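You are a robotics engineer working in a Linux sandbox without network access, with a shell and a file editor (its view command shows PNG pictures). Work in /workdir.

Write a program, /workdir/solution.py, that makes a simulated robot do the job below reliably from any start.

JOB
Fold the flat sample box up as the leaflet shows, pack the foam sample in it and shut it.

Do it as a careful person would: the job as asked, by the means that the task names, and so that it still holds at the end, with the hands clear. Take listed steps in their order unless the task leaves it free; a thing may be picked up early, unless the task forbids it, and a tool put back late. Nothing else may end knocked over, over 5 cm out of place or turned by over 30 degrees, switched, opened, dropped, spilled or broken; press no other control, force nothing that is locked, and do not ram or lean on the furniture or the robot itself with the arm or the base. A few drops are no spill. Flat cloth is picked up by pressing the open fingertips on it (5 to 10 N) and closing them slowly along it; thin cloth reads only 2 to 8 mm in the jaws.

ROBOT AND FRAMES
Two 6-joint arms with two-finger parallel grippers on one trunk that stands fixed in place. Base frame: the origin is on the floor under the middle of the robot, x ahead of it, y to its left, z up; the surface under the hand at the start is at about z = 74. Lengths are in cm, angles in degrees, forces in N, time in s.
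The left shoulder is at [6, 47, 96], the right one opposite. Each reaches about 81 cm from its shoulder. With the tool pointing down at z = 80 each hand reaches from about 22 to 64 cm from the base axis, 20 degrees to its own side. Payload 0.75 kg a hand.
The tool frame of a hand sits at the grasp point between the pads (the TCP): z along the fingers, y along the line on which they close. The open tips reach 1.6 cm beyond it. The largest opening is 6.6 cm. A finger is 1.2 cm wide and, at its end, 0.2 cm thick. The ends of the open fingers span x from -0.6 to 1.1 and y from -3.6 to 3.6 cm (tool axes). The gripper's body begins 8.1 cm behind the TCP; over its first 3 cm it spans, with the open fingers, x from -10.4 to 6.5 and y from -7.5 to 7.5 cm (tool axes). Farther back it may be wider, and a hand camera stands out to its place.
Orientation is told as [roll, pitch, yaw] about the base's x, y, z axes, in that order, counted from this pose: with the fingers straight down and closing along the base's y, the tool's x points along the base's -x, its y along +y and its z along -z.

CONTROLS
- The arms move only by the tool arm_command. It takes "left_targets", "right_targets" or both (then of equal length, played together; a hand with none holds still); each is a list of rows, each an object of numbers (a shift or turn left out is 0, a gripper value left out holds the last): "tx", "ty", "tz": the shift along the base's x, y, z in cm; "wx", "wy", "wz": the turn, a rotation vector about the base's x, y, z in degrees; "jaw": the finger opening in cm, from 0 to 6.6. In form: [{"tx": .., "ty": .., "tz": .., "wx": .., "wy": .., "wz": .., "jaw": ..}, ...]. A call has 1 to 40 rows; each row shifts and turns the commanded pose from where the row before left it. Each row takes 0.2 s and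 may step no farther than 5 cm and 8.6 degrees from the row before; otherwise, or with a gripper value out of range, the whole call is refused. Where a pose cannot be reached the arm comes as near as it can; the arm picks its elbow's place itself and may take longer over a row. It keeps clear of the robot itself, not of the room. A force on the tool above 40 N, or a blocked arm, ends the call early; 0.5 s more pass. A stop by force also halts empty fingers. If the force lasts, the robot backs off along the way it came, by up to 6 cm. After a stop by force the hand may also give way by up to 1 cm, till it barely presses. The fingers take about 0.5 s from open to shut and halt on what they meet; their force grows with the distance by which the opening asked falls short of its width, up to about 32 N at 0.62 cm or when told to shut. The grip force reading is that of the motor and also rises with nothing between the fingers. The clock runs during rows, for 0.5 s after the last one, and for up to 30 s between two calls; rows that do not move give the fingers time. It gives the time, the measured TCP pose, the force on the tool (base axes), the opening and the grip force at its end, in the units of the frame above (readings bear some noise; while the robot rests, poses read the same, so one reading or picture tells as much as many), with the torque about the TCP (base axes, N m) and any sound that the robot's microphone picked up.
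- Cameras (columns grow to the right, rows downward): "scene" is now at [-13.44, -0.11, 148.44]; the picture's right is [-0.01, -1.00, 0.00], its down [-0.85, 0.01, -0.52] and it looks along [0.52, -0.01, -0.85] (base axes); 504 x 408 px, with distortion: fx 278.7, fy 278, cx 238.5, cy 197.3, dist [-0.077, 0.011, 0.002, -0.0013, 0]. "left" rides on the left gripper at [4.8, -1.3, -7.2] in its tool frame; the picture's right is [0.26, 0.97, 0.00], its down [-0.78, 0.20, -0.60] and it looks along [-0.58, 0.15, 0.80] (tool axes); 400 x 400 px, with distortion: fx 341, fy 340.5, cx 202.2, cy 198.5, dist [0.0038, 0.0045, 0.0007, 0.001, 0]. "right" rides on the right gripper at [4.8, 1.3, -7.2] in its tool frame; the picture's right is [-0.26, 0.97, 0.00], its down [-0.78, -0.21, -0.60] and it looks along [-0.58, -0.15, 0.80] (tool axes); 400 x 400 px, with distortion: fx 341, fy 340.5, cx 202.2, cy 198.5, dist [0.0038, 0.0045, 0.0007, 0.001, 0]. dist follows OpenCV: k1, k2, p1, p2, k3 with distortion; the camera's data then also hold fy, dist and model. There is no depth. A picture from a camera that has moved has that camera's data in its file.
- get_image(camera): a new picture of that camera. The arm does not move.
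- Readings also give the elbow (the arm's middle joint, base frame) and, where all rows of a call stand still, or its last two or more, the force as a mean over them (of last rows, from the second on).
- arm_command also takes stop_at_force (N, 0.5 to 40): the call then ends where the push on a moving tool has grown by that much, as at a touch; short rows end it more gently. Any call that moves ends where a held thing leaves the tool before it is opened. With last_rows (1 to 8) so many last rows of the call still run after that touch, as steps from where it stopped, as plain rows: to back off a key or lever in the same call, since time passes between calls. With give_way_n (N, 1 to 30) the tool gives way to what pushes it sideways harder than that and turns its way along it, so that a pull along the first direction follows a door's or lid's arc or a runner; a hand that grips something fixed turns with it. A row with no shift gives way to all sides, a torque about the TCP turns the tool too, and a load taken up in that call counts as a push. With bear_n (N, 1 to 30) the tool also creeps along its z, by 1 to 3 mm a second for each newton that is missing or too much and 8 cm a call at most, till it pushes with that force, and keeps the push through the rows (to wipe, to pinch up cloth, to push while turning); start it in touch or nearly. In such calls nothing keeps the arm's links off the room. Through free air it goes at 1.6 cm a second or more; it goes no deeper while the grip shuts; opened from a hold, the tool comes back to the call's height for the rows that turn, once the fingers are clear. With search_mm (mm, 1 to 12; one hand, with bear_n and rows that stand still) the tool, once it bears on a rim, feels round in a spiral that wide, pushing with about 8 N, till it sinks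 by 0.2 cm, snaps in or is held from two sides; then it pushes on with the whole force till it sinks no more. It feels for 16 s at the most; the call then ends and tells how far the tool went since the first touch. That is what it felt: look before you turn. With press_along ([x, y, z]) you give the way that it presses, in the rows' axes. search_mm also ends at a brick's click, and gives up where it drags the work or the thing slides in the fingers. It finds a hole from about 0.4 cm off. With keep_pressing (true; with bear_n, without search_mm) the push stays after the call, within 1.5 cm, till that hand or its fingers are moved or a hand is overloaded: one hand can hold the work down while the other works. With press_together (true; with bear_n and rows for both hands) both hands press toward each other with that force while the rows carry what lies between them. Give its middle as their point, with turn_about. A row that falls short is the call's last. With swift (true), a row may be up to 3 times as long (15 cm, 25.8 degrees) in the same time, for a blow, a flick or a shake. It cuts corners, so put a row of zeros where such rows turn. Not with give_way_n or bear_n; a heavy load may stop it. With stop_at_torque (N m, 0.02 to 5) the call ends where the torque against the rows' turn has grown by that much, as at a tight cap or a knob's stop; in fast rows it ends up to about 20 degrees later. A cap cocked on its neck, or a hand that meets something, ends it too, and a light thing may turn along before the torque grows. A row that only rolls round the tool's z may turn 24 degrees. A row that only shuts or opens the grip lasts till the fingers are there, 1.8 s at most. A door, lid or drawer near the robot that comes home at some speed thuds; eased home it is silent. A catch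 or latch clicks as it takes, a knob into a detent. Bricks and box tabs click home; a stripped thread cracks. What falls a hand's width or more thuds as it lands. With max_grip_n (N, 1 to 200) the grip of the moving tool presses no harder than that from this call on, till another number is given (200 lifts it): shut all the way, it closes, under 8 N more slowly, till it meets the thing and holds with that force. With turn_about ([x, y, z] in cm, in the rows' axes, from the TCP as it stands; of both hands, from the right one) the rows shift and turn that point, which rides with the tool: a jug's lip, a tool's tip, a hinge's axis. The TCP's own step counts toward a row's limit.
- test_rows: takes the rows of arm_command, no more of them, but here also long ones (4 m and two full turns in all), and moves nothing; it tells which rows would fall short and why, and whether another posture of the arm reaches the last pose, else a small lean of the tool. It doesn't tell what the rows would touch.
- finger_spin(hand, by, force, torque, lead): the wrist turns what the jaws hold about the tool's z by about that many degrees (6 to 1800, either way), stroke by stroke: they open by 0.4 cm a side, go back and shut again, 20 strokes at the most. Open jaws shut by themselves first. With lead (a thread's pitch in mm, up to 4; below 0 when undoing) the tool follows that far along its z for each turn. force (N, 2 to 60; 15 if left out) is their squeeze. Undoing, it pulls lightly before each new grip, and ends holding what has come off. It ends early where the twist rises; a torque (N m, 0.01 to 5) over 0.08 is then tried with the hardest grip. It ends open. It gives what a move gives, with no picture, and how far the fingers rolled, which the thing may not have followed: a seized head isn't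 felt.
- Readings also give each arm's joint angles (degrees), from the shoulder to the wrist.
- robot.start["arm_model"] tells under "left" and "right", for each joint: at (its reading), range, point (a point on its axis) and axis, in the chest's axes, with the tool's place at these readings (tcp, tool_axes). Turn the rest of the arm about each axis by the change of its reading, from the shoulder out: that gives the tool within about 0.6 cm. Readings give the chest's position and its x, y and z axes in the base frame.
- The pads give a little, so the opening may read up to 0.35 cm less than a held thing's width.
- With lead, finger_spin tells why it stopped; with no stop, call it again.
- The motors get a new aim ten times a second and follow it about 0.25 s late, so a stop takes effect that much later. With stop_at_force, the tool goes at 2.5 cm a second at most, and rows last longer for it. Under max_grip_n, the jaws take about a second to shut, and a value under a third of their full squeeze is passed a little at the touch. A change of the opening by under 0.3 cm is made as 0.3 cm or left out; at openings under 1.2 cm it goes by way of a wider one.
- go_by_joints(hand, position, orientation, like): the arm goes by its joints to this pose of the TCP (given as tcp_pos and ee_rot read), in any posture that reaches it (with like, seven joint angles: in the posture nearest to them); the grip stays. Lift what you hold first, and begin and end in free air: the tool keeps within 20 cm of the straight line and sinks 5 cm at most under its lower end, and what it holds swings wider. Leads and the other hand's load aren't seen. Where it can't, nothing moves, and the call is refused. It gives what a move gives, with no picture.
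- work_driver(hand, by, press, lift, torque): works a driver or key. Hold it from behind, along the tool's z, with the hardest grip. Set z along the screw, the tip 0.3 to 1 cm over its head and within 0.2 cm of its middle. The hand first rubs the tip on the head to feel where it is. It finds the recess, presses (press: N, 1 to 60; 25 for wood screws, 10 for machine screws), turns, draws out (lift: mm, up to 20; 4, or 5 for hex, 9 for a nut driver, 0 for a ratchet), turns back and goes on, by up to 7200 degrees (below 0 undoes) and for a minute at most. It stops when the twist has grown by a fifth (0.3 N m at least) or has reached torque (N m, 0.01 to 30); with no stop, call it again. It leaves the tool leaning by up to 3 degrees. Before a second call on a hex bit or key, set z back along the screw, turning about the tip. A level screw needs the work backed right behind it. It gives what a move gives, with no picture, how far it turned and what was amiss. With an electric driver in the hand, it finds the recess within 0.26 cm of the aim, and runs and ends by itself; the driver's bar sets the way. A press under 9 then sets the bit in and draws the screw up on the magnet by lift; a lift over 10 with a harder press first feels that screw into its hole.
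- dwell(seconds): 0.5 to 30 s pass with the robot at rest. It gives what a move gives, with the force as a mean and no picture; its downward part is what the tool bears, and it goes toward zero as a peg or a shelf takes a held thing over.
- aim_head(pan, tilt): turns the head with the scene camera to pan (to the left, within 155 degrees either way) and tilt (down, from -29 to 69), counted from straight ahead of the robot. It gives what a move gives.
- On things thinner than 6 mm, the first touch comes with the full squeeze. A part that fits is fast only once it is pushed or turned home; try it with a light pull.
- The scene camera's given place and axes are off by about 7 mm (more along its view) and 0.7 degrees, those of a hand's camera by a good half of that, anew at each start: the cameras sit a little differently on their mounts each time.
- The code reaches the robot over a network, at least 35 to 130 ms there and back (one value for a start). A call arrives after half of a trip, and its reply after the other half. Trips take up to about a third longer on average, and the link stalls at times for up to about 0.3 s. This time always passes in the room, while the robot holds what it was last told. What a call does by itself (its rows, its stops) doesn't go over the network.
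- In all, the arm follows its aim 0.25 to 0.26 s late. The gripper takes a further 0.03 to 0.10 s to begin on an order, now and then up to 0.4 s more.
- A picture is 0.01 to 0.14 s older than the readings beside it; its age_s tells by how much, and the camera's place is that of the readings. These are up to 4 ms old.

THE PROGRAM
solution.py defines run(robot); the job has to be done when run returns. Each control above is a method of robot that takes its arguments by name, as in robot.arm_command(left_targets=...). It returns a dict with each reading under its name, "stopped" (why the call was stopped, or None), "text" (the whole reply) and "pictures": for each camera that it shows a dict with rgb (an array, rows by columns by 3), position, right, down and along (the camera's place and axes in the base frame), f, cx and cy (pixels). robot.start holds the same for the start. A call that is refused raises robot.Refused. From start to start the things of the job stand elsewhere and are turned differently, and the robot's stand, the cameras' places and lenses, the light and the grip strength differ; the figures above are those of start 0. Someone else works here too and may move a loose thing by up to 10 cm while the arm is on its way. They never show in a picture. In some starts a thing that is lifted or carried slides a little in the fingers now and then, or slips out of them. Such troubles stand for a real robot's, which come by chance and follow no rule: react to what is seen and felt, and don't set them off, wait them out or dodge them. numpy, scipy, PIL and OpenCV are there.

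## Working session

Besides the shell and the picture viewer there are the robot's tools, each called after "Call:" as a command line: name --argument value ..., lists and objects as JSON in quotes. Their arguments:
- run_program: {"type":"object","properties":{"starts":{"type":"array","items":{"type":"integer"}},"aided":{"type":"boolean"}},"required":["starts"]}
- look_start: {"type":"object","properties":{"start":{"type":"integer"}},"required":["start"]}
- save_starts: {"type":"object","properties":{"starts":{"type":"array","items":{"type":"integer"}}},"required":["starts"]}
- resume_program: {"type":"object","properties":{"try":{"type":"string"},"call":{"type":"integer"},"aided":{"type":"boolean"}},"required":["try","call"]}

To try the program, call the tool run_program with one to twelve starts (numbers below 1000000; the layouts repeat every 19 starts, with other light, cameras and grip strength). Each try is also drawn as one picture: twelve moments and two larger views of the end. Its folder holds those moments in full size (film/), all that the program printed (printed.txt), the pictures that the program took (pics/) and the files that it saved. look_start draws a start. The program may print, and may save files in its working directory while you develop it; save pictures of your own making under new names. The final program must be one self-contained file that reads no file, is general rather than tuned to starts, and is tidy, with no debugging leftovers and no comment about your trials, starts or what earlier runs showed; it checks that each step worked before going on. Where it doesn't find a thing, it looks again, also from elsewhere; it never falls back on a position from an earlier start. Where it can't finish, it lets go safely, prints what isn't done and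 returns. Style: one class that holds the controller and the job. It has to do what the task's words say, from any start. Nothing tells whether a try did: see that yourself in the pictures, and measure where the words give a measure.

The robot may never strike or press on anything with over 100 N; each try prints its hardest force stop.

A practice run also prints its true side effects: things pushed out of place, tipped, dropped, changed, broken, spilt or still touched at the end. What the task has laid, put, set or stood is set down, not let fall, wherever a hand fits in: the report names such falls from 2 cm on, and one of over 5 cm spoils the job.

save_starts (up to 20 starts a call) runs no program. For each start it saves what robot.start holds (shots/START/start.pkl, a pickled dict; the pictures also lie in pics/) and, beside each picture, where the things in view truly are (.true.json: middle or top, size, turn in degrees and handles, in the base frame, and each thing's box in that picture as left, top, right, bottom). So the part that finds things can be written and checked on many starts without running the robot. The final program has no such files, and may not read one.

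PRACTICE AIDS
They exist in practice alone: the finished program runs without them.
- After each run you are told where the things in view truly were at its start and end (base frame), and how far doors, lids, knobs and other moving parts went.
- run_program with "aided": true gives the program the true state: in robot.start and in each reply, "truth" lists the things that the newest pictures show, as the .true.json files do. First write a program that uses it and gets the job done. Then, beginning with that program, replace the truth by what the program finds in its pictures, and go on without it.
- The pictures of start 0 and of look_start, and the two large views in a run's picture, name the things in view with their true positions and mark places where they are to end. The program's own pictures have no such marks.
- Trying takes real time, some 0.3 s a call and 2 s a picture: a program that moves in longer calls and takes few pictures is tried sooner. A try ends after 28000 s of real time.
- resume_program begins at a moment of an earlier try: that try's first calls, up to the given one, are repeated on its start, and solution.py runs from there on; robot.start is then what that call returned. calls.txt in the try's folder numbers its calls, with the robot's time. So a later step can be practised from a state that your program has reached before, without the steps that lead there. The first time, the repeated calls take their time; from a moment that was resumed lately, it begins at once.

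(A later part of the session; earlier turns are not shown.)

```bash
cd /workdir; cat src/e_job.py src/z_run.py
```

```text
    # ------------------------------------------------------------------ the job

    def search(self, find):
        """Gives what a finder makes of the scene view, with the head turned elsewhere if need be."""
        for pan, tilt in ((0, 56), (0, 56), (-25, 56), (25, 56), (0, 42)):
            self.aim_head(pan, tilt)
            found = find(self.snap('scene'))
            if found is not None:
                break
        self.aim_head(0, 56)
        return found

    def aim_head(self, pan, tilt):
        if self.head != (pan, tilt):
            self.head = pan, tilt
            self.note(self.robot.aim_head(pan=pan, tilt=tilt))

    def take_stock(self, free=None):
        """Looks, with the hands out of the way, at the box and the foam."""
        view = self.look(free)
        self.foam = self.find_foam(view)
        if self.foam is None and not self.packed:
            self.foam = self.search(self.find_foam)

    def get_ready(self):
        """Finds everything and learns, from the flat card, how the hands and cameras truly stand."""
        for h in HANDS:
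            self.play(h, [(p, OPEN) for p in self.sweep([self.goal[h], self.home(h)])])
        self.box = None
        self.box = self.search(self.find_box)
        if self.box is None:
            raise Stuck('the flat box is not to be seen')
        view, place = self.snap('scene'), 1 + max((s[1] for s in self.sightings), default=0)
        if not self.add_sighting(view, place):
            raise Stuck('the flat box is not seen well')
        self.calibrate()
        for h in HANDS:
            if sum(s[0]['name'] == h for s in self.sightings) >= 5:
                continue
            self.table, self.leaflet = self.find_table(view)
            self.take_stock()
            known = len(self.sightings)
            self.survey(h, place, 7)
            self.go_home()
            self.refine([view], {}, 0.7, [])
            before = place_of(self.box)
            self.look()
            if np.abs((place_of(self.box) - before) / (0.4, 0.4, 1.5)).max() > 1:
                del self.sightings[known:]
                raise Stuck('the box has moved')
            if len(self.sightings) < known + 3:
                raise Stuck(f'the {h} hand does not see the box well')
        self.table, self.leaflet = self.find_table(view)

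    def raise_sides(self):
        while True:
            self.take_stock({name: (0, 110) for name in SIDES})
            left = [name for name in SIDES if self.fold[name] < 78]
            if not left:
                return
            options = {}
            for name, h, along, spot in itertools.product(left, HANDS, (4.5, 0), (5, 12)):
                way = self.prying_way(name, SIGN[h] * along)[::3] + self.sweeping_way(h, name, SIGN[h] * along, (60, 90, 125, 160))
                options[name, h, SIGN[h] * along, spot] = [(OTHER[h], self.holding_way(OTHER[h], (0, -SIGN[h] * spot)), [way])]
            key = self.arrange(options)
            self.hold(*options[key][0])
            self.raise_side(*key[:3], options[key][0][2][0])
            self.lift_off(OTHER[key[1]])
            self.go_home(key[1], OTHER[key[1]])

    def raise_side(self, name, h, along, whole_way):
        self.approach(h, whole_way)
        self.look()
        self.pry(h, name, along, 8)
        start, length = self.fold[name], WIDTH[name]
        frame = self.crease(name, along)
        self.go(h, within(frame, [self.chisel(length + 0.8, max(0.1, length * sin(start) - 1.1))]))
        self.go(h, self.sweeping_way(h, name, along, [*np.linspace(start, 90, 6), 110, 130, 145, 160]), 0.8)
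        self.dwell(4)
        self.fold[name] = 86
        back = self.sweeping_way(h, name, along, (145, 130, 110, 80, 60))
        self.go(h, back + [(pose((0, 0, 4.5)) @ back[-1][0], OPEN)])
        self.look({name: (0, 110)})
        if self.fold[name] < 40:
            raise Stuck(f'the {name} slipped from the finger')

    def ear_tasks(self, pair):
        h = 'left' if pair == 'back' else 'right'
        ways = [self.rolling_way(f'{end} {pair} ear', [0], 3.5, -3) + self.rolling_way(f'{end} {pair} ear', range(0, 161, 32))
                for end in ('near', 'far')]
        return [(OTHER[h], self.holding_way(OTHER[h], (0, -4 if pair == 'back' else 1)), ways)]

    def fold_ears(self):
        for pair in ('back', 'front'):
            free = {f'{end} {pair} ear': (-10, 110) for end in ('near', 'far')}
            self.take_stock(free)
            if min(self.fold[name] for name in free) > 70:
                continue
            tasks = self.ear_tasks(pair)
            self.arrange({pair: tasks})
            holder = tasks[0][0]
            self.hold(*tasks[0])
            for name in free:
                if self.fold[name] <= 70:
                    self.look()
                    self.roll(OTHER[holder], name, 158, 2)
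            self.go_home(OTHER[holder])
            self.lift_off(holder)
            self.go_home()
            self.look(free)
            if min(self.fold[name] for name in free) <= 70:
                raise Stuck(f'a {pair} ear is not in')

    def front_tasks(self):
        tuck = self.tucking_way()
        return [('left', self.holding_way('left', (0, 1)), [self.prying_way('inner', 0)[::3], self.lifting_way()[::2] + tuck[::2]]),
                ('right', tuck[::4], [self.latching_way()])]

    def fold_front(self):
        free = {'front': (0, 100), 'inner': (0, 130)}
        self.take_stock(free)
        if self.fold['front'] > 75:
            return
        tasks = self.front_tasks()
        self.arrange({'front': tasks})
        self.hold(*tasks[0])
        if self.fold['front'] < 25:
            if self.fold['inner'] < 12:
                self.approach('right', self.prying_way('inner', 0))
                self.look()
                self.pry('right', 'inner', 0, 12)
                self.go('right', self.prying_way('inner', 0)[:1])
            way = self.lifting_way()
            self.approach('right', way + self.tucking_way())
            self.go('right', way[1:2])
            self.settle('right')
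            self.go('right', way[2:], 0.7)
            self.fold.update(front=43, inner=20)
            self.look(free)
            if self.fold['front'] < 25:
                raise Stuck('the front wall did not come up')
        else:
            self.approach('right', self.lifting_way()[-1:] + self.tucking_way())
        self.tuck_inner_wall()
        self.latch()
        self.go_home()
        self.look({'front': (30, 100), 'inner': (60, 100)})
        if self.fold['front'] < 75:
            self.fold.update(top=12, inner=70)
            raise Stuck('the tabs did not click home')
        self.fold.update(front=90, top=90, inner=90)

    def tuck_inner_wall(self):
        way = self.tucking_way()
        self.go('right', way[:1])
        self.go('right', way[1:9], 0.7)
        self.fold.update(front=51, top=8, inner=70)
        self.pressing['right'] = 0
        for step in way[9:]:
            self.go('right', [step], 0.7, max_grip_n=7)
        self.go('right', [(way[-1][0], 0)], max_grip_n=12)
        self.lift_off('left')
        if self.reading['right_opening'] > 1.2:
            self.dwell(1.5)
        if not 0.3 < self.reading['right_opening'] < 1.2:
            raise Stuck('the inner wall did not go down')

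    def latch(self):
        """The left hand presses on the wall's top while the right hand's jaws draw the inner wall down into its slots."""
        held, self.clicks = self.box, 0
        self.fold.update(front=90, top=55, inner=125)
        self.look()
        way = self.latching_way()
        self.approach('left', way)
        self.go('left', way[1:2])
        self.settle('left')
        for self.pressing['left'] in (0.5, 2.5, 4):
            self.go('left', way[2:], 0.5)
        for z in (1.9, 1.3, 0.7, 0.1, -0.5):
            if self.clicks < 2:
                self.go('right', self.pinching_way('right', 'front', PINCH, [z], 0), 0.3, held)
        self.fold.update(top=90, inner=90)
        self.lift_off('left')
        self.go('right', self.pinching_way('right', 'front', PINCH, [1.6], 3), max_grip_n=200)
        self.lift_off('right')

    def lid_tasks(self):
        folds = {'back': 24, 'lid': -3}
        wings = [self.rolling_way(name, [0], 3.5, -7, folds) + self.rolling_way(name, range(0, 171, 34), folds=folds)
                 for name in WINGS]
        flap = self.flap_way([(22, 0, a) for a in (0, 60, 124)], 0, 2.2) + self.flap_way([(22, 0, 70)], 3, 8)
        return [('right', self.pinching_way('right', 'front', 0), [self.raising_way(), *wings, flap])]

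    def prepare_lid(self):
        """Bends the back wall up, then the lid's wings and its flap in."""
        free = {'back': (0, 70), 'lid': (-15, 30), 'flap': (-30, 100), **{name: (0, 110) for name in WINGS}}
        self.take_stock(free)
        tasks = self.lid_tasks()
        self.arrange({'lid': tasks})
        self.pinch(*tasks[0])
        if self.fold['back'] + self.fold['lid'] < 12:
            self.raise_back()
            self.look(free)
            if self.fold['back'] + self.fold['lid'] < 12:
                raise Stuck('the back wall did not come up')
        for name in WINGS:
            for over in (168, 172, 175):
                if self.fold[name] + 2.5 * np.sign(PANELS[name][1][0]) < 86:
                    self.roll('left', name, over, 4)
                    self.look(free)
            if self.fold[name] < 78:
                raise Stuck(f'the {name} does not stand')
        if self.fold['flap'] < 52:
            self.bend_flap()
            self.look(free)
        self.go_home('left')
        self.lift_off('right')
        self.go_home()
        if self.fold['flap'] < 52:
            raise Stuck('the flap is not bent in')

    def raise_back(self):
        """The right hand tips the tray, so that the left can get under the flap and take the lid up by it."""
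        way, grip = self.raising_way(), self.pinching_way('right', 'front', 0, [2.3], 0)
        self.approach('left', way)
        self.go('left', way[1:2])
        self.settle('left')
        self.go('right', within(pose((0, -9.1, 0), (15, 0, 0)) @ pose((0, 9.1, 0)), grip))
        self.go('left', way[2:3])
        self.go('right', grip)
        self.go('left', way[3:4])
        self.go('left', way[4:5])
        self.go('left', way[5:-2])
        self.dwell(2)
        self.fold.update(back=23, lid=3, flap=3)
        self.go('left', way[-2:] + self.flap_way([(55, 3, 5)], 4) + self.flap_way([(55, 3, 5)], 4, 8))

    def bend_flap(self):
        back, lid, flap = (self.fold[name] for name in ('back', 'lid', 'flap'))
        start, turn = [(back, lid, flap + 10)], [(back + lid, 0, a) for a in (40, 70, 100, 124) if a > flap + 20]
        self.approach('left', self.flap_way(start, 4, 8) + self.flap_way(start + turn, 0, 2.2))
        self.go('left', self.flap_way(start, 4, 2.2))
        self.settle('left')
        self.go('left', self.flap_way(start, 0, 2.2))
        self.go('left', self.flap_way(turn, 0, 2.2))
        self.dwell(2)
        self.fold['flap'] = 67
        end = [(back + lid, 0, 70)]
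        self.go('left', self.flap_way([(back + lid, 0, 100)] + end, 0, 2.2) + self.flap_way(end, 3, 2.2)
                + self.flap_way(end, 3, 8))

    def foam_is_in(self):
        """Whether the foam lies on the floor, clear of where the wings and the flap come down."""
        corners = np.c_[rectangle(*FOAM[:2]), [0] * 4]
        return self.foam is not None and (np.abs(carry(inverse(self.box) @ self.foam, corners))[:, :2] < (8.3, 6)).all()

    def pack_foam(self):
        self.take_stock({'back': (0, 70), 'lid': (-15, 30)})
        if self.foam is None:
            raise Stuck('the foam is not to be seen')
        if not self.foam_is_in():
            self.carry_foam([self.box @ pose((0, 0.3, 0), (0, 0, yaw)) for yaw in (0, 180, 90, 270)], CARD)
        if not self.foam_is_in():
            raise Stuck('the foam does not lie in the box')
        self.packed = True

    def shut_lid(self):
        free = {'back': (0, 100), 'lid': (-15, 100)}
        self.look(free)
        self.foam = None
        if self.is_shut():
            return
        press = self.holding_way('right', (0, -8.3), 5.26, 45)
        way = self.closing_way(self.fold['back'], self.fold['lid'])
        nudge = self.nudging_way([(-9, 7), (-12, 8.5), (-7.4, 8.5), (-7.5, 7), (-12, 7)])
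        home = self.pushing_way([(90, 74, 11, 0), (90, 79, 11, 0), (90, 84, 12, 0), (90, 91, 12, 0)])
        self.arrange({'shut': [('right', press + nudge[:3], [way + home])]})
        self.hold('right', press + nudge[:3], [way + home])
        self.approach('left', way + home)
        self.go('left', way[1:-4])
        self.go('left', way[-4:-2], 1)
        self.fold.update(back=90, lid=57)
        self.look(free)
        if self.fold['back'] < 80 or self.fold['lid'] < 47:
            raise Stuck('the wings do not go in')
        self.go('left', way[-2:], 1)
        del self.pressing['right']
        self.go('right', nudge[:2])
        self.go('right', nudge[2:3], 0.7)
        self.go('left', home[:1], 1)
        self.go('right', nudge[3:4], 0.7)
        self.go('left', home[1:2], 1)
        self.go('right', nudge[4:], 0.7)
        self.go('left', home[2:], 1)
        self.fold.update(back=90, lid=90, flap=90)
        self.lift_off('left')
        self.lift_off('right', 4)
        self.go_home()
        self.look(free)
        if not self.is_shut():
            raise Stuck('the lid does not stay shut')

    def is_shut(self):
        return self.fold['back'] > 80 and self.fold['back'] + self.fold['lid'] > 174

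    def let_go(self):
        """Opens both hands and draws them back, each first along its own fingers."""
        self.carrying.clear()
        for h in sorted(HANDS, key=lambda h: h in self.pressing):
            self.pressing.pop(h, None)
            for rise in (0, 3):
                try:
                    T, jaw = self.tool(h), min(OPEN, max(self.reading[f'{h}_opening'] + 1.5, 3))
                    if T[2, 3] < TABLE + 25:
                        self.move(h, [(T, jaw), (pose((0, 0, 1.5 + rise)) @ T @ pose((0, 0, rise - 6)), jaw)], max_grip_n=200)
                    self.go_home(h)
                    break
                except Stuck:
                    continue

    def run(self):
        steps = [('finding the things', self.get_ready), ('raising the sides', self.raise_sides),
                 ('folding the ears in', self.fold_ears), ('folding the front wall', self.fold_front),
                 ('bending the back wall, wings and flap', self.prepare_lid), ('packing the foam', self.pack_foam),
                 ('shutting the lid', self.shut_lid)]
        for i, (name, step) in enumerate(steps):
            for _ in range(5):
                try:
                    step()
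                    break
                except Stuck as trouble:
                    print(f'While {name}: {trouble}.')
                    self.let_go()
            else:
                print('Not done: ' + ', '.join(name for name, _ in steps[i:]) + '.')
                return
        print('The box is folded, packed and shut.')


def run(robot):
    BoxPacker(robot).run()
```

```bash
cd /workdir; cat src/c_eye.py
```

```text
    # ------------------------------------------------------------------ the card's shape

    def cut_edges(self):
        """Samples along the outlines of all panels, with their outward directions."""
        points, normals, owners = [], [], []
        self.sides = np.zeros((len(NAMES), 7, 3))
        for k, name in enumerate(NAMES):
            outline = np.array(PANELS[name][3], float)
            for i, (a, b) in enumerate(zip(outline, np.roll(outline, -1, 0))):
                length, out = np.linalg.norm(b - a), unit([b[1] - a[1], a[0] - b[0]])
                self.sides[k, i] = *out, -out @ a
                for f in np.linspace(0.3, length - 0.3, int(length / 0.55)) / length:
                    p = a + f * (b - a)
                    if not (p[1] < -19.8 and 3.2 < abs(p[0]) < 7.4):    # the tabs
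                        points.append((*p, CARD / 2))
                        normals.append((*out, 0))
                        owners.append(k)
        self.samples, self.normals, self.owners = np.array(points), np.array(normals), np.array(owners)

    @staticmethod
    def panel_poses(box, fold):
        """For each panel, the pose that takes it from the flat card to where it is."""
        poses = {}
        for name, (parent, at, way, _) in PANELS.items():
            if parent is None:
                poses[name] = box
                continue
            crease = np.array([*at, CARD / 2])
            T = pose(turn=fold[name] * np.array([way[1], -way[0], 0]))
            T[:3, 3] = crease - T[:3, :3] @ crease
            poses[name] = poses[parent] @ T
        return poses

    def edge_points(self, box, fold):
        """The samples in the room, their outward directions and their panels' normals."""
        T = np.array(list(self.panel_poses(box, fold).values()))[self.owners]
        return (np.einsum('nij,nj->ni', T[:, :3, :3], self.samples) + T[:, :3, 3],
                np.einsum('nij,nj->ni', T[:, :3, :3], self.normals), T[:, :3, 2])

    def hits(self, box, fold, eye, points):
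        """For the rays from the eye through these points: at how many times that distance each panel is met."""
        back = inverse(np.array(list(self.panel_poses(box, fold).values())))
        origin = back[:, :3, :3] @ eye + back[:, :3, 3]
        ray = (points - eye) @ np.swapaxes(back[:, :3, :3], 1, 2)
        far = (CARD / 2 - origin[:, None, 2]) / np.where(ray[..., 2] == 0, 1e-9, ray[..., 2])
        met = origin[:, None] + far[..., None] * ray
        met[..., 2] = 1
        within = (met @ np.swapaxes(self.sides, 1, 2)).max(-1) <= 0
        return np.where(within & (far > 0), far, np.inf).T

    # ------------------------------------------------------------------ cameras

    def snap(self, camera):
        view = dict(self.robot.get_image(camera=camera)['pictures'][camera], name=camera)
        if camera in HANDS:
            view['q'], view['jaw'] = self.q[camera].copy(), self.reading[f'{camera}_opening']
        return self.develop(view)

    @staticmethod
    def hand_camera(h, mount):
        """A hand camera's pose in its tool's frame."""
        s = SIGN[h]
        T = pose((4.81, -1.29 * s, -7.17))
        T[:3, :3] = Rotation.from_matrix(np.transpose([(0.2558 * s, 0.9667, 0), (-0.776, 0.2053 * s, -0.5964),
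                                                       (-0.5765, 0.1528 * s, 0.8027)])).as_matrix()
        return T @ pose(mount[3:], mount[:3])

    def camera(self, view, mount=None, offset=None):
        """The true pose of the camera that took this view."""
        name = view['name']
        mount = self.mount[name] if mount is None else mount
        if name in HANDS:
            q = view['q'] + (self.offset[name] if offset is None else offset)
            return self.fk(name, q) @ self.hand_camera(name, mount)
        axes = np.transpose([view['right'], view['down'], view['along']])
        return pose(view['position'], turn_of(axes)) @ pose(mount[3:], mount[:3])

    @staticmethod
    def project(view, eye, points):
        """Pixels of these points; those far outside the lens's field come out as nan."""
        p = (np.asarray(points, float) - eye[:3, 3]) @ eye[:3, :3]
        depth = np.where(p[..., 2] > 0.6 * np.hypot(p[..., 0], p[..., 1]), p[..., 2], np.nan)
        x, y = p[..., 0] / depth, p[..., 1] / depth
        k1, k2, p1, p2, k3 = view['dist']
        r = x * x + y * y
        return np.stack([view['f'] * (x * k + 2 * p1 * x * y + p2 * (r + 2 * x * x)) + view['cx'],
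                         view['fy'] * (y * k + p1 * (r + 2 * y * y) + 2 * p2 * x * y) + view['cy']], -1)

    @staticmethod
    def sample(image, pixels):
        """The image's values at these pixels (a grid of them); nan outside it."""
        pixels = np.nan_to_num(pixels, nan=-9).astype(np.float32)
        return cv2.remap(image, pixels[..., 0], pixels[..., 1], cv2.INTER_LINEAR, borderValue=(np.nan,) * 3)

    def palette(self, name, rgb):
        """The colours in which this camera shows the card, the table and grey things, by all its pictures so far."""
        smooth = cv2.blur(rgb, (5, 5))[::2, ::2].reshape(-1, 3)
        counts = np.histogram2d(*np.log(smooth[:, ::2] / smooth[:, 1:2]).T, 121, [(-0.605, 0.605)] * 2)[0]
        counts = self.hues[name] = self.hues.get(name, 0) + cv2.GaussianBlur(counts, (0, 0), 2)
        best = (-np.inf,)
        for saturation in np.arange(0.55, 1.3, 0.1):
            cells = np.round(100 * saturation * np.log(COLOURS[:, ::2])).astype(int) + 60
            fit = sum(np.log(counts[i - 15:i + 16, j - 15:j + 16] + 3) for i, j in cells)
            if fit.max() > best[0]:
                best = fit.max(), cells + np.unravel_index(fit.argmax(), fit.shape) - 15
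        grid, colours = np.indices(counts.shape).reshape(2, -1).T, []
        for cell in best[1]:
            weights = (counts.ravel() + 1) * np.exp(-((grid - cell) ** 2).sum(1) / 32)
            red, blue = (weights @ grid / weights.sum() - 60) / 100
            colours.append(np.exp([red, 0, blue]))
        return np.array(colours)

    def develop(self, view):
        """Adds to a view the images that the searches work on."""
        rgb = cv2.GaussianBlur(view['rgb'].astype(np.float32), (0, 0), 0.6) + 1
        colours = self.palette(view['name'], rgb)
        parts = np.float32(rgb @ inverse(colours))
        card, table, grey = np.clip((parts + (0, 0, 6)) / (rgb[..., 1:2] + 6), 0, 1).transpose(2, 0, 1)
        light = rgb[..., 1] / np.percentile(rgb[..., 1], 70)
        kind = card - table * np.clip((light - 0.27) / 0.1, 0, 1)
        redness = (parts[..., 0] - parts[..., 1]) / np.percentile(rgb[..., 1], 70)
        view.update(cues=np.float32(np.dstack([kind, redness, light])), grey=np.float32(grey), blue=rgb[..., 2])
        return view

    def plan_view(self, view, image, height=0.0):
        """The image laid on a level plane: rows are x from 0, columns y from -70, two to the cm."""
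        return np.nan_to_num(self.sample(image, self.project(view, self.camera(view), PLAN + (0, 0, height))))

    @staticmethod
    def match(plan, areas, yaws):
        """Where a pattern of (weight, outline, border) lies best on a plan view: its score and its pose."""
        size = int(2 * max(np.linalg.norm(outline, axis=1).max() + border for _, outline, border in areas)) + 2
        plan, best = np.pad(np.float32(plan), size), (-np.inf,)
        for yaw in yaws:
            pattern = np.zeros((2 * size + 1,) * 2, np.float32)
            for weight, outline, border in areas:
                corners = [np.int32(16 * (size + 2 * np.array(outline) @ spin(2, yaw)[:2, :2].T))[:, ::-1]]
                cv2.fillPoly(pattern, corners, weight, shift=4)
                if border:
                    cv2.polylines(pattern, corners, True, weight, int(4 * border), shift=4)
            _, score, _, (column, row) = cv2.minMaxLoc(cv2.matchTemplate(plan, pattern, cv2.TM_CCORR))
            best = max(best, (score / np.abs(pattern).sum(), *PLAN[row, column, :2], yaw))
        return best[0], level(best[1:])

    # ------------------------------------------------------------------ finding things

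    def find_table(self, view):
        """The pose of the table's middle and that of the middle of the leaflet's foot."""
        kind, grey = self.plan_view(view, view['cues'][..., 0]), self.plan_view(view, view['grey'])
        eye = self.camera(view)[:3, 3]
        shown = PLAN[..., 0] > eye[0] + (PLATFORM[0] - eye[0]) * (eye[2] - TABLE) / (eye[2] - PLATFORM[1])
        top = (np.abs(kind) > 0.5) & (grey < 0.5)
        bright = self.plan_view(view, view['cues'][..., 2]) > 0.65
        _, table = self.match(shown * np.where(top, 1, -0.5 * bright), [(1, rectangle(*TABLE_TOP), 0)], np.arange(-70, 71, 1.5))
        foot = [(1, rectangle(3, LEAFLET[0] + 6) - (1, 0), 0), (-1, rectangle(2, LEAFLET[0]) + (1, 0), 0)]
        within = (np.abs(carry(inverse(table), PLAN)[..., :2]) < np.subtract(TABLE_TOP, 6) / 2).all(-1)
        score, leaflet = self.match(top - 1.0 * (bright & within & (grey > 0.5)), foot,
                                    turn_of(table)[2] + np.arange(-30, 31))
        return table, leaflet if score > 0.55 else None

    def find_box(self, view):
        """The pose of the box, with its folds as they were last known, in a scene view; or None."""
        guess = level((35, 10, 0)) if self.box is None else self.box
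        eye, outlines = self.camera(view)[:3, 3], []
        for name, T in self.panel_poses(guess, self.fold).items():
            ray = carry(T, np.c_[PANELS[name][3], np.zeros(len(PANELS[name][3]))]) - eye
            outlines.append(carry(inverse(guess), eye + ray * (TABLE - eye[2]) / ray[:, 2:])[:, :2])
        yaws = np.arange(0, 360, 3) if self.box is None else turn_of(guess)[2] + np.arange(-48, 49, 3)
        score, box = self.match(self.plan_view(view, view['cues'][..., 0]),
                                [(-1, o, 2.5) for o in outlines] + [(1, o, 0) for o in outlines], yaws)
        return box if score > 0.33 else None

    def find_foam(self, view):
        """The rough pose of the foam in a scene view, or None."""
        kind = self.plan_view(view, view['cues'][..., 0], 2.5)
        blue = self.plan_view(view, view['blue'], 2.5)
        white = (np.abs(kind) < 0.5) & (blue > 1.35 * np.median(blue[kind < -0.6]))
        white &= self.on_table(PLAN) > 1
        outline = rectangle(*FOAM[:2])
        plan = 2.0 * white - 1
        if self.leaflet is not None:
            ahead, aside, _ = carry(inverse(self.leaflet), PLAN).transpose(2, 0, 1)
            plan[(ahead > -2) & (np.abs(aside) < LEAFLET[0] / 2 + 2)] = 0
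        score, foam = self.match(plan, [(-1, outline, 2), (1, outline, 0)], np.arange(0, 180, 6))
        return self.fit_foam(view, foam) if score > 0.55 else None

    def fit_foam(self, view, foam):
        """The foam's pose near this one: its upper faces are white and nothing beyond its outline is."""
        eye = self.camera(view)
        length, width, height, base, ridge = FOAM
        tops = [np.c_[rectangle(length, width), [base] * 4],
                np.c_[rectangle(length, ridge) + (0, (width - ridge) / 2), [height] * 4]]
        blocks = [np.r_[top, top * (1, 1, 0)] for top in tops]
        tops[0][:, 1] = np.minimum(tops[0][:, 1], width / 2 - 2 * ridge)
        around = self.project(view, eye, carry(foam, blocks[0] * (1.5, 2, 1.5)))
        if np.isnan(around).any():
            return None
        corner, step = around.min(0), np.ptp(around, axis=0).max() / 150
        blue = self.sample(view['blue'], corner + step * np.dstack(np.meshgrid(*[np.arange(150)] * 2)))
        white = np.clip((blue / np.nanpercentile(blue, 95) - 0.66) / 0.2, 0, 1)
        covered = np.isnan(blue) | (blue < 0.25 * np.nanpercentile(blue, 95))
        white, dark = np.where(covered, 0.3, [white, 1 - white])

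        def mask(T, solids):
            image = np.zeros((150, 150), np.uint8)
            for solid in solids:
                pixels = np.nan_to_num(self.project(view, eye, carry(T, solid)) - corner) / step
                cv2.fillConvexPoly(image, cv2.convexHull(np.int32(16 * pixels)), 255, cv2.LINE_AA, 4)
            return image / 255

        def score(x):
            T = foam @ pose((*x[:2], 0), (0, 0, x[2]))
            return -(dark * mask(T, tops) + white * (1 - mask(T, blocks))).sum() / mask(T, blocks).sum()

        best, x = max((climb(score, (0, 0, yaw), (0.8, 0.8, 6), 5) for yaw in (0, 180)), key=lambda fit: fit[0])
        return foam @ pose((*x[:2], 0), (0, 0, x[2])) if best > -0.3 else None

    def on_table(self, points):
        """How far these points lie within the table's edges."""
        return (np.divide(TABLE_TOP, 2) - np.abs(carry(inverse(self.table), points)[..., :2])).min(-1)

    # ------------------------------------------------------------------ following the folds

    def profiles(self, view, eye, box, fold, offsets):
        """Looks across each edge sample that should show in this view, at these offsets from it.

        Gives the samples' numbers, the pixels looked at, and for each of these how much it looks like that edge:
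        below zero where the wrong things lie on its two sides, zero where an arm covers it.
        """
        points, outward, normals = self.edge_points(box, fold)
        ray = points - eye[:3, 3]
        distance = np.linalg.norm(ray, axis=1, keepdims=True)
        across = unit(np.cross(ray, np.cross(normals, outward)))
        across *= np.sign((across * outward).sum(1, keepdims=True) + 1e-9)
        gap = across * np.maximum(1.3 * distance / view['f'], 0.2)
        met = self.hits(box, fold, eye[:3, 3], np.r_[points - gap, points + gap]).reshape(2, len(points), -1)
        first, depth = met.argmin(2), met.min(2)
        faces = np.array([T[:3, 2] for T in self.panel_poses(box, fold).values()])[first]
        upward = -faces[..., 2] * np.sign((faces * ray).sum(-1))
        rim, contrast = np.isinf(depth[1]), upward[0] - upward[1]
        shown = np.flatnonzero((first[0] == self.owners) & np.isfinite(depth[0]) & (rim | (np.abs(contrast) > 0.35)))
        if not len(shown):
            return shown, np.zeros((0, len(offsets), 2)), np.zeros((0, len(offsets)))
        line = points[shown, None] + across[shown, None] * np.array(offsets)[:, None]
        pixels = [self.project(view, eye, line + s * gap[shown, None]) for s in (-1, 1)]
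        (kind, red, light), (kind_out, red_out, light_out) = (np.moveaxis(self.sample(view['cues'], p), -1, 0) for p in pixels)
        rim, brighter = rim[shown, None], np.sign(contrast[shown, None])
        kinds = np.minimum(kind, np.where(rim, -kind_out, kind_out))
        step = np.where(rim, (red - red_out) / 1.2, brighter * (light - light_out) / 0.3 - 0.2)
        return shown, np.mean(pixels, 0), np.nan_to_num(np.where(kinds > 0.1, step, np.minimum(kinds, 0)))

    def agreement(self, views, box, fold, slack):
        """For each edge sample in these views, how well it is borne out within the slack: from -1 to 1."""
        return np.concatenate([np.clip(2 * self.profiles(view, self.camera(view), box, fold, (-slack, 0, slack))[2].max(1),
                                       -1, 1) for view in views])

    def refine(self, views, free, reach, expected):
        """Moves the box and its free folds so that their edges meet those found within reach in the views."""
        offsets, matches = np.linspace(-reach, reach, 21), []
        for view in views:
            eye = self.camera(view)
            shown, pixels, likeness = self.profiles(view, eye, self.box, self.fold, offsets)
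            peak = likeness.max(1, keepdims=True)
            near = np.abs(offsets - offsets[likeness.argmax(1), None]) < 0.5
            weights = near * np.maximum(likeness - 0.7 * peak, 0) + 1e-9
            found = (peak[:, 0] > 0.35) & (weights[:, [0, -1]].max(1) < 0.2 * peak[:, 0]) & np.isfinite(pixels).all((1, 2))
            targets = (weights[..., None] * pixels).sum(1) / weights.sum(1, keepdims=True)
            span = pixels[:, -1] - pixels[:, 0]
            scale = 2 * reach * span / (span * span).sum(1, keepdims=True)
            matches.append((view, eye, shown[found], targets[found], scale[found]))
        count = 3 + len(free)
        start = np.r_[place_of(self.box), [self.fold[name] for name in free], np.zeros(6 * len(views))]
        centre = np.r_[start[:3], expected, start[count:]]
        spread = np.r_[2, 2, 8, [12] * len(free), *[([0.4] * 3 + [0.15] * 3) if v['name'] in HANDS else [0.01] * 6 for v in views]]

        def errors(x):
            points = self.edge_points(level(x[:3]), {**self.fold, **dict(zip(free, x[3:]))})[0]
            out = [(x - centre) / spread]
            for (view, eye, shown, targets, scale), slip in zip(matches, x[count:].reshape(-1, 6)):
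                e = ((self.project(view, eye @ pose(slip[3:], slip[:3]), points[shown]) - targets) * scale).sum(1)
                out.append(np.nan_to_num(4 * e / (1 + (4 * e / reach) ** 2) ** 0.35))
            return np.concatenate(out)

        fit = least_squares(errors, start, x_scale=spread, max_nfev=5, diff_step=None)
        self.box = level(fit.x[:3])
        self.fold.update(zip(free, fit.x[3:]))

    def track(self, views, free):
        """Fits the box's pose and the free folds (name: range) to these views; tells whether they bear it out."""
        expected = [self.fold[name] for name in free]
        found = self.find_box(views[0]) if views[0]['name'] == 'scene' else None
        if found is not None and (self.agreement(views[:1], found, self.fold, 0.7).sum()
                                  > self.agreement(views[:1], self.box, self.fold, 0.7).sum() + 15):
            self.box = found
        self.refine(views[:1], {}, 1.3, [])
        for (name, (low, high)), usual in zip(free.items(), expected):
            self.fold[name] = max([usual, *np.arange(low, high + 1, 4)], key=lambda a: self.agreement(
                views, self.box, {**self.fold, name: a}, 0.15).sum() - 4 * np.tanh(abs(a - usual) / 20))
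        for reach in (1.3, 0.7):
            self.refine(views, free, reach, expected)
        marks = self.agreement(views[:1], self.box, self.fold, 0.4)
        return (marks > 0.5).sum(), (marks < -0.5).sum()

    # ------------------------------------------------------------------ the flat card as a target

    def outline_edges(self, view, eye, points, outward, reach):
        """Where the card meets the table within reach (pixels) of these points, along the outline's normals."""
        at = self.project(view, eye, points)
        along = unit(self.project(view, eye, points + 0.01 * np.cross([0, 0, 1], outward)) - at)
        normal = along[:, ::-1] * [-1, 1]
        steps = np.arange(-reach - 3, reach + 3.01, 0.5)
        red = self.sample(view['cues'][..., 1], at[:, None] + steps[:, None] * normal[:, None])
        drop = np.where((red[:, :-12] > 0.3) & (red[:, 12:] < -0.25), red[:, 4:-8] - red[:, 8:-4], -1)
        first = np.nan_to_num(drop, nan=-1).argmax(1)
        ramp = np.take_along_axis(red, first[:, None] + np.arange(13), 1)
        with np.errstate(all='ignore'):
            share = np.clip((ramp - ramp[:, -1:]) / (ramp[:, :1] - ramp[:, -1:]), 0, 1)
        edge = steps[first] + (share.sum(1) - 0.5) / 2
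        found = (drop[np.arange(len(first)), first] > 0.2) & np.isfinite(edge)
        return points[found], (at + edge[:, None] * normal)[found], normal[found]

    def flat_outline(self):
        """The samples on the outline of the flat card as a whole, on its upper face."""
        flat = dict.fromkeys(NAMES, 0.0)
        beyond = self.hits(np.eye(4), flat, np.array([0, 0, 99.0]), self.samples + 0.4 * self.normals)
        free = np.isinf(beyond).all(1)
        return self.samples[free] + [0, 0, CARD / 2], self.normals[free]

    def sight_flat(self, view, reaches):
        """The camera's pose in the flat card's frame and a matrix that weighs errors in it, or None."""
        guess = inverse(self.box) @ self.camera(view)
        outline = self.flat_outline()
        x, prior = np.zeros(6), np.diag(1 / np.array([3.5, 3.5, 3.5, 1, 1, 1]) ** 2)
        for reach in reaches:
            points, pixels, normals = self.outline_edges(view, guess @ pose(x[3:], x[:3]), *outline, reach)
            if len(points) < 20:
                return None

            def errors(x):
                return ((self.project(view, guess @ pose(x[3:], x[:3]), points) - pixels) * normals).sum(1)

            for i in range(3):
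                e = errors(x)
                J = np.transpose([(errors(x + 0.001 * d) - e) / 0.001 for d in np.eye(6)])
                weight = 0.25 / (e ** 2 + max(reach / 4 / (1 + i), 0.4) ** 2)
                known = J.T @ (J * weight[:, None])
                x -= np.linalg.solve(known + prior, J.T @ (weight * e) + prior @ x)
        if np.mean(np.abs(e) < 1) < 0.8:
            return None
        spread = inverse(known + 1e-4 * np.eye(6)) + np.diag([0.12] * 3 + [0.06] * 3) ** 2
        return guess @ pose(x[3:], x[:3]), np.linalg.cholesky(inverse(spread)).T

    # ------------------------------------------------------------------ calibration

    @staticmethod
    def finger_outline():
        """Points on the outline of the open fingers as their camera sees them, in tool axes."""
        points = [(x, 3.3, 1.6) for x in np.linspace(-0.04, 0.63, 5)]
        points += [(-0.184 - 0.35 * d, 3.3 + 0.091 * d, 1.6 - d) for d in np.linspace(0.3, 3, 7)]
        points += [(0.776 + 0.222 * d, 3.497 + 0.373 * d, 1.6 - d) for d in np.linspace(0.3, 1.7, 5)]
        return np.r_[points, np.multiply(points, [1, -1, 1])]

    def finger_distances(self, h):
        """For each pixel, its distance from the outline of what stayed dark in all of this hand's views."""
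        light = cv2.GaussianBlur(self.backdrop[h], (0, 0), 0.8)
        dark = cv2.morphologyEx((light < 0.45 * np.median(light[:200])).astype(np.uint8), cv2.MORPH_OPEN, np.ones((3, 3)))
        _, labels, stats, _ = cv2.connectedComponentsWithStats(dark)
        dark = (stats[:, 4] > 4000)[labels] & (labels > 0)
        return np.where(dark, 0.5 - distance_transform_edt(dark), distance_transform_edt(~dark) - 0.5)

    def add_sighting(self, view, place):
        """Uses a view of the flat card, lying at its place of this number, for the calibration."""
        name = view['name']
        if name in HANDS and view['jaw'] > OPEN - 0.05:
            self.backdrop[name] = np.maximum(self.backdrop.get(name, 0), view['rgb'].max(2))
        sighting = self.sight_flat(view, (40, 25, 15, 8, 4, 3, 3) if name in HANDS else (8, 4, 3, 2))
        if sighting is not None:
            self.sightings.append((view, place, *sighting))
        return sighting is not None

    def calibrate(self):
        """Fits the cameras' mounts, the joints' offsets and the card's places to all sightings."""
        places = sorted({s[1] for s in self.sightings})
        views = {s[0]['name']: s[0] for s in self.sightings}
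        fingers = {h: self.finger_distances(h) for h in self.backdrop if h in views}
        outline = self.finger_outline()
        joints, hand, head = [1.2, 1.2, 1.2, 3, 3, 3], [0.25] * 3 + [0.33] * 3, [0.6] * 3 + [0.6, 0.6, 1]

        def unpack(x):
            cards = {p: pose((*c[:2], TABLE), (0, 0, c[2])) for p, c in zip(places, x[30:].reshape(-1, 3))}
            return dict(zip(HANDS + ('scene',), x[12:30].reshape(3, 6))), dict(zip(HANDS, x[:12].reshape(2, 6))), cards

        def errors(x):
            mounts, offsets, cards = unpack(x)
            out = [x[:30] / np.r_[joints, joints, hand, hand, head]]
            for view, place, seen, weight in self.sightings:
                D = inverse(cards[place] @ seen) @ self.camera(view, mounts[view['name']], offsets.get(view['name']))
                e = weight @ np.r_[np.degrees(cv2.Rodrigues(D[:3, :3])[0][:, 0]), D[:3, 3]]
                out.append(e / (1 + e @ e / 25) ** 0.25)
            for h, distances in fingers.items():
                pixels = self.project(views[h], self.hand_camera(h, mounts[h]), outline)
                e = map_coordinates(distances, np.nan_to_num(pixels).T[::-1], order=1, mode='nearest')
                out.append(0.3 * e / (1 + e * e) ** 0.25)
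            return np.concatenate(out)

        cards = {place: self.camera(view) @ inverse(seen) for view, place, seen, _ in self.sightings[::-1]}
        x = np.concatenate([*self.offset.values(), *self.mount.values(),
                            *[(*cards[p][:2, 3], turn_of(cards[p])[2]) for p in places]])
        fit = least_squares(errors, x, max_nfev=12, ftol=1e-3)
        self.mount, offsets, cards = unpack(fit.x)
        for h in HANDS:
            self.goal[h] = self.goal[h] + offsets[h] - self.offset[h]
        self.offset, self.box = offsets, cards[places[-1]]
        return fit

    def lookouts(self, h):
        """Joint angles from which this hand has a good view of the flat card's outline."""
        rng, found = np.random.default_rng(0), []
        outline = carry(self.box, self.flat_outline()[0])
        outline = outline[outline[:, 0] > PLATFORM[0] + 3]
        view = dict(f=1, fy=1, cx=0, cy=0, dist=np.zeros(5))
        for _ in range(1500):
            at = carry(self.box, rng.uniform((-14, -28, 8), (14, 22, 20)))
            lean = rng.uniform(-25, 25, 2) - (15 * SIGN[h], 0)
            q = self.ik(h, pose(at, (*lean, 0)) @ pose(turn=(0, 0, rng.uniform(-180, 180))) @ pose(turn=(0, 180, 0)))
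            if self.leeway(h, q) < 10:
                continue
            u, v = self.project(view, self.fk(h, q) @ self.hand_camera(h, self.mount[h]), outline).T
            seen = outline[(np.maximum(np.abs(u), np.abs(v)) < 0.55) & ((v < -0.3) | (np.abs(u) < 0.2)), :2]
            if len(seen) > 50 and np.linalg.eigvalsh(np.cov(seen.T))[0] > 8 and self.room(h, q, transit=True) > 4:
                found.append(q)
        return np.array(found)

    def survey(self, h, place, count):
        """Looks at the flat card with this hand from poses that differ as much as may be."""
        choices = self.lookouts(h)
        if not len(choices):
            return
        weights = np.array([1.5, 1.5, 1, 1, 1, 0.35])
        taken = [s[0]['q'] for s in self.sightings if s[0]['name'] == h]
        picks = []
        for _ in range(count):
            if taken + picks:
                apart = np.linalg.norm((choices[:, None] - np.array(taken + picks)) * weights, axis=-1).min(1)
            else:
                apart = self.fk(h, choices)[:, 2, 3]
            picks.append(choices[apart.argmax()])
        while picks:
            q = picks.pop(int(np.argmin(np.linalg.norm(np.array(picks) - self.goal[h], axis=1))))
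            self.travel(h, q, OPEN)
            if self.add_sighting(self.snap(h), place):
                self.calibrate()
```

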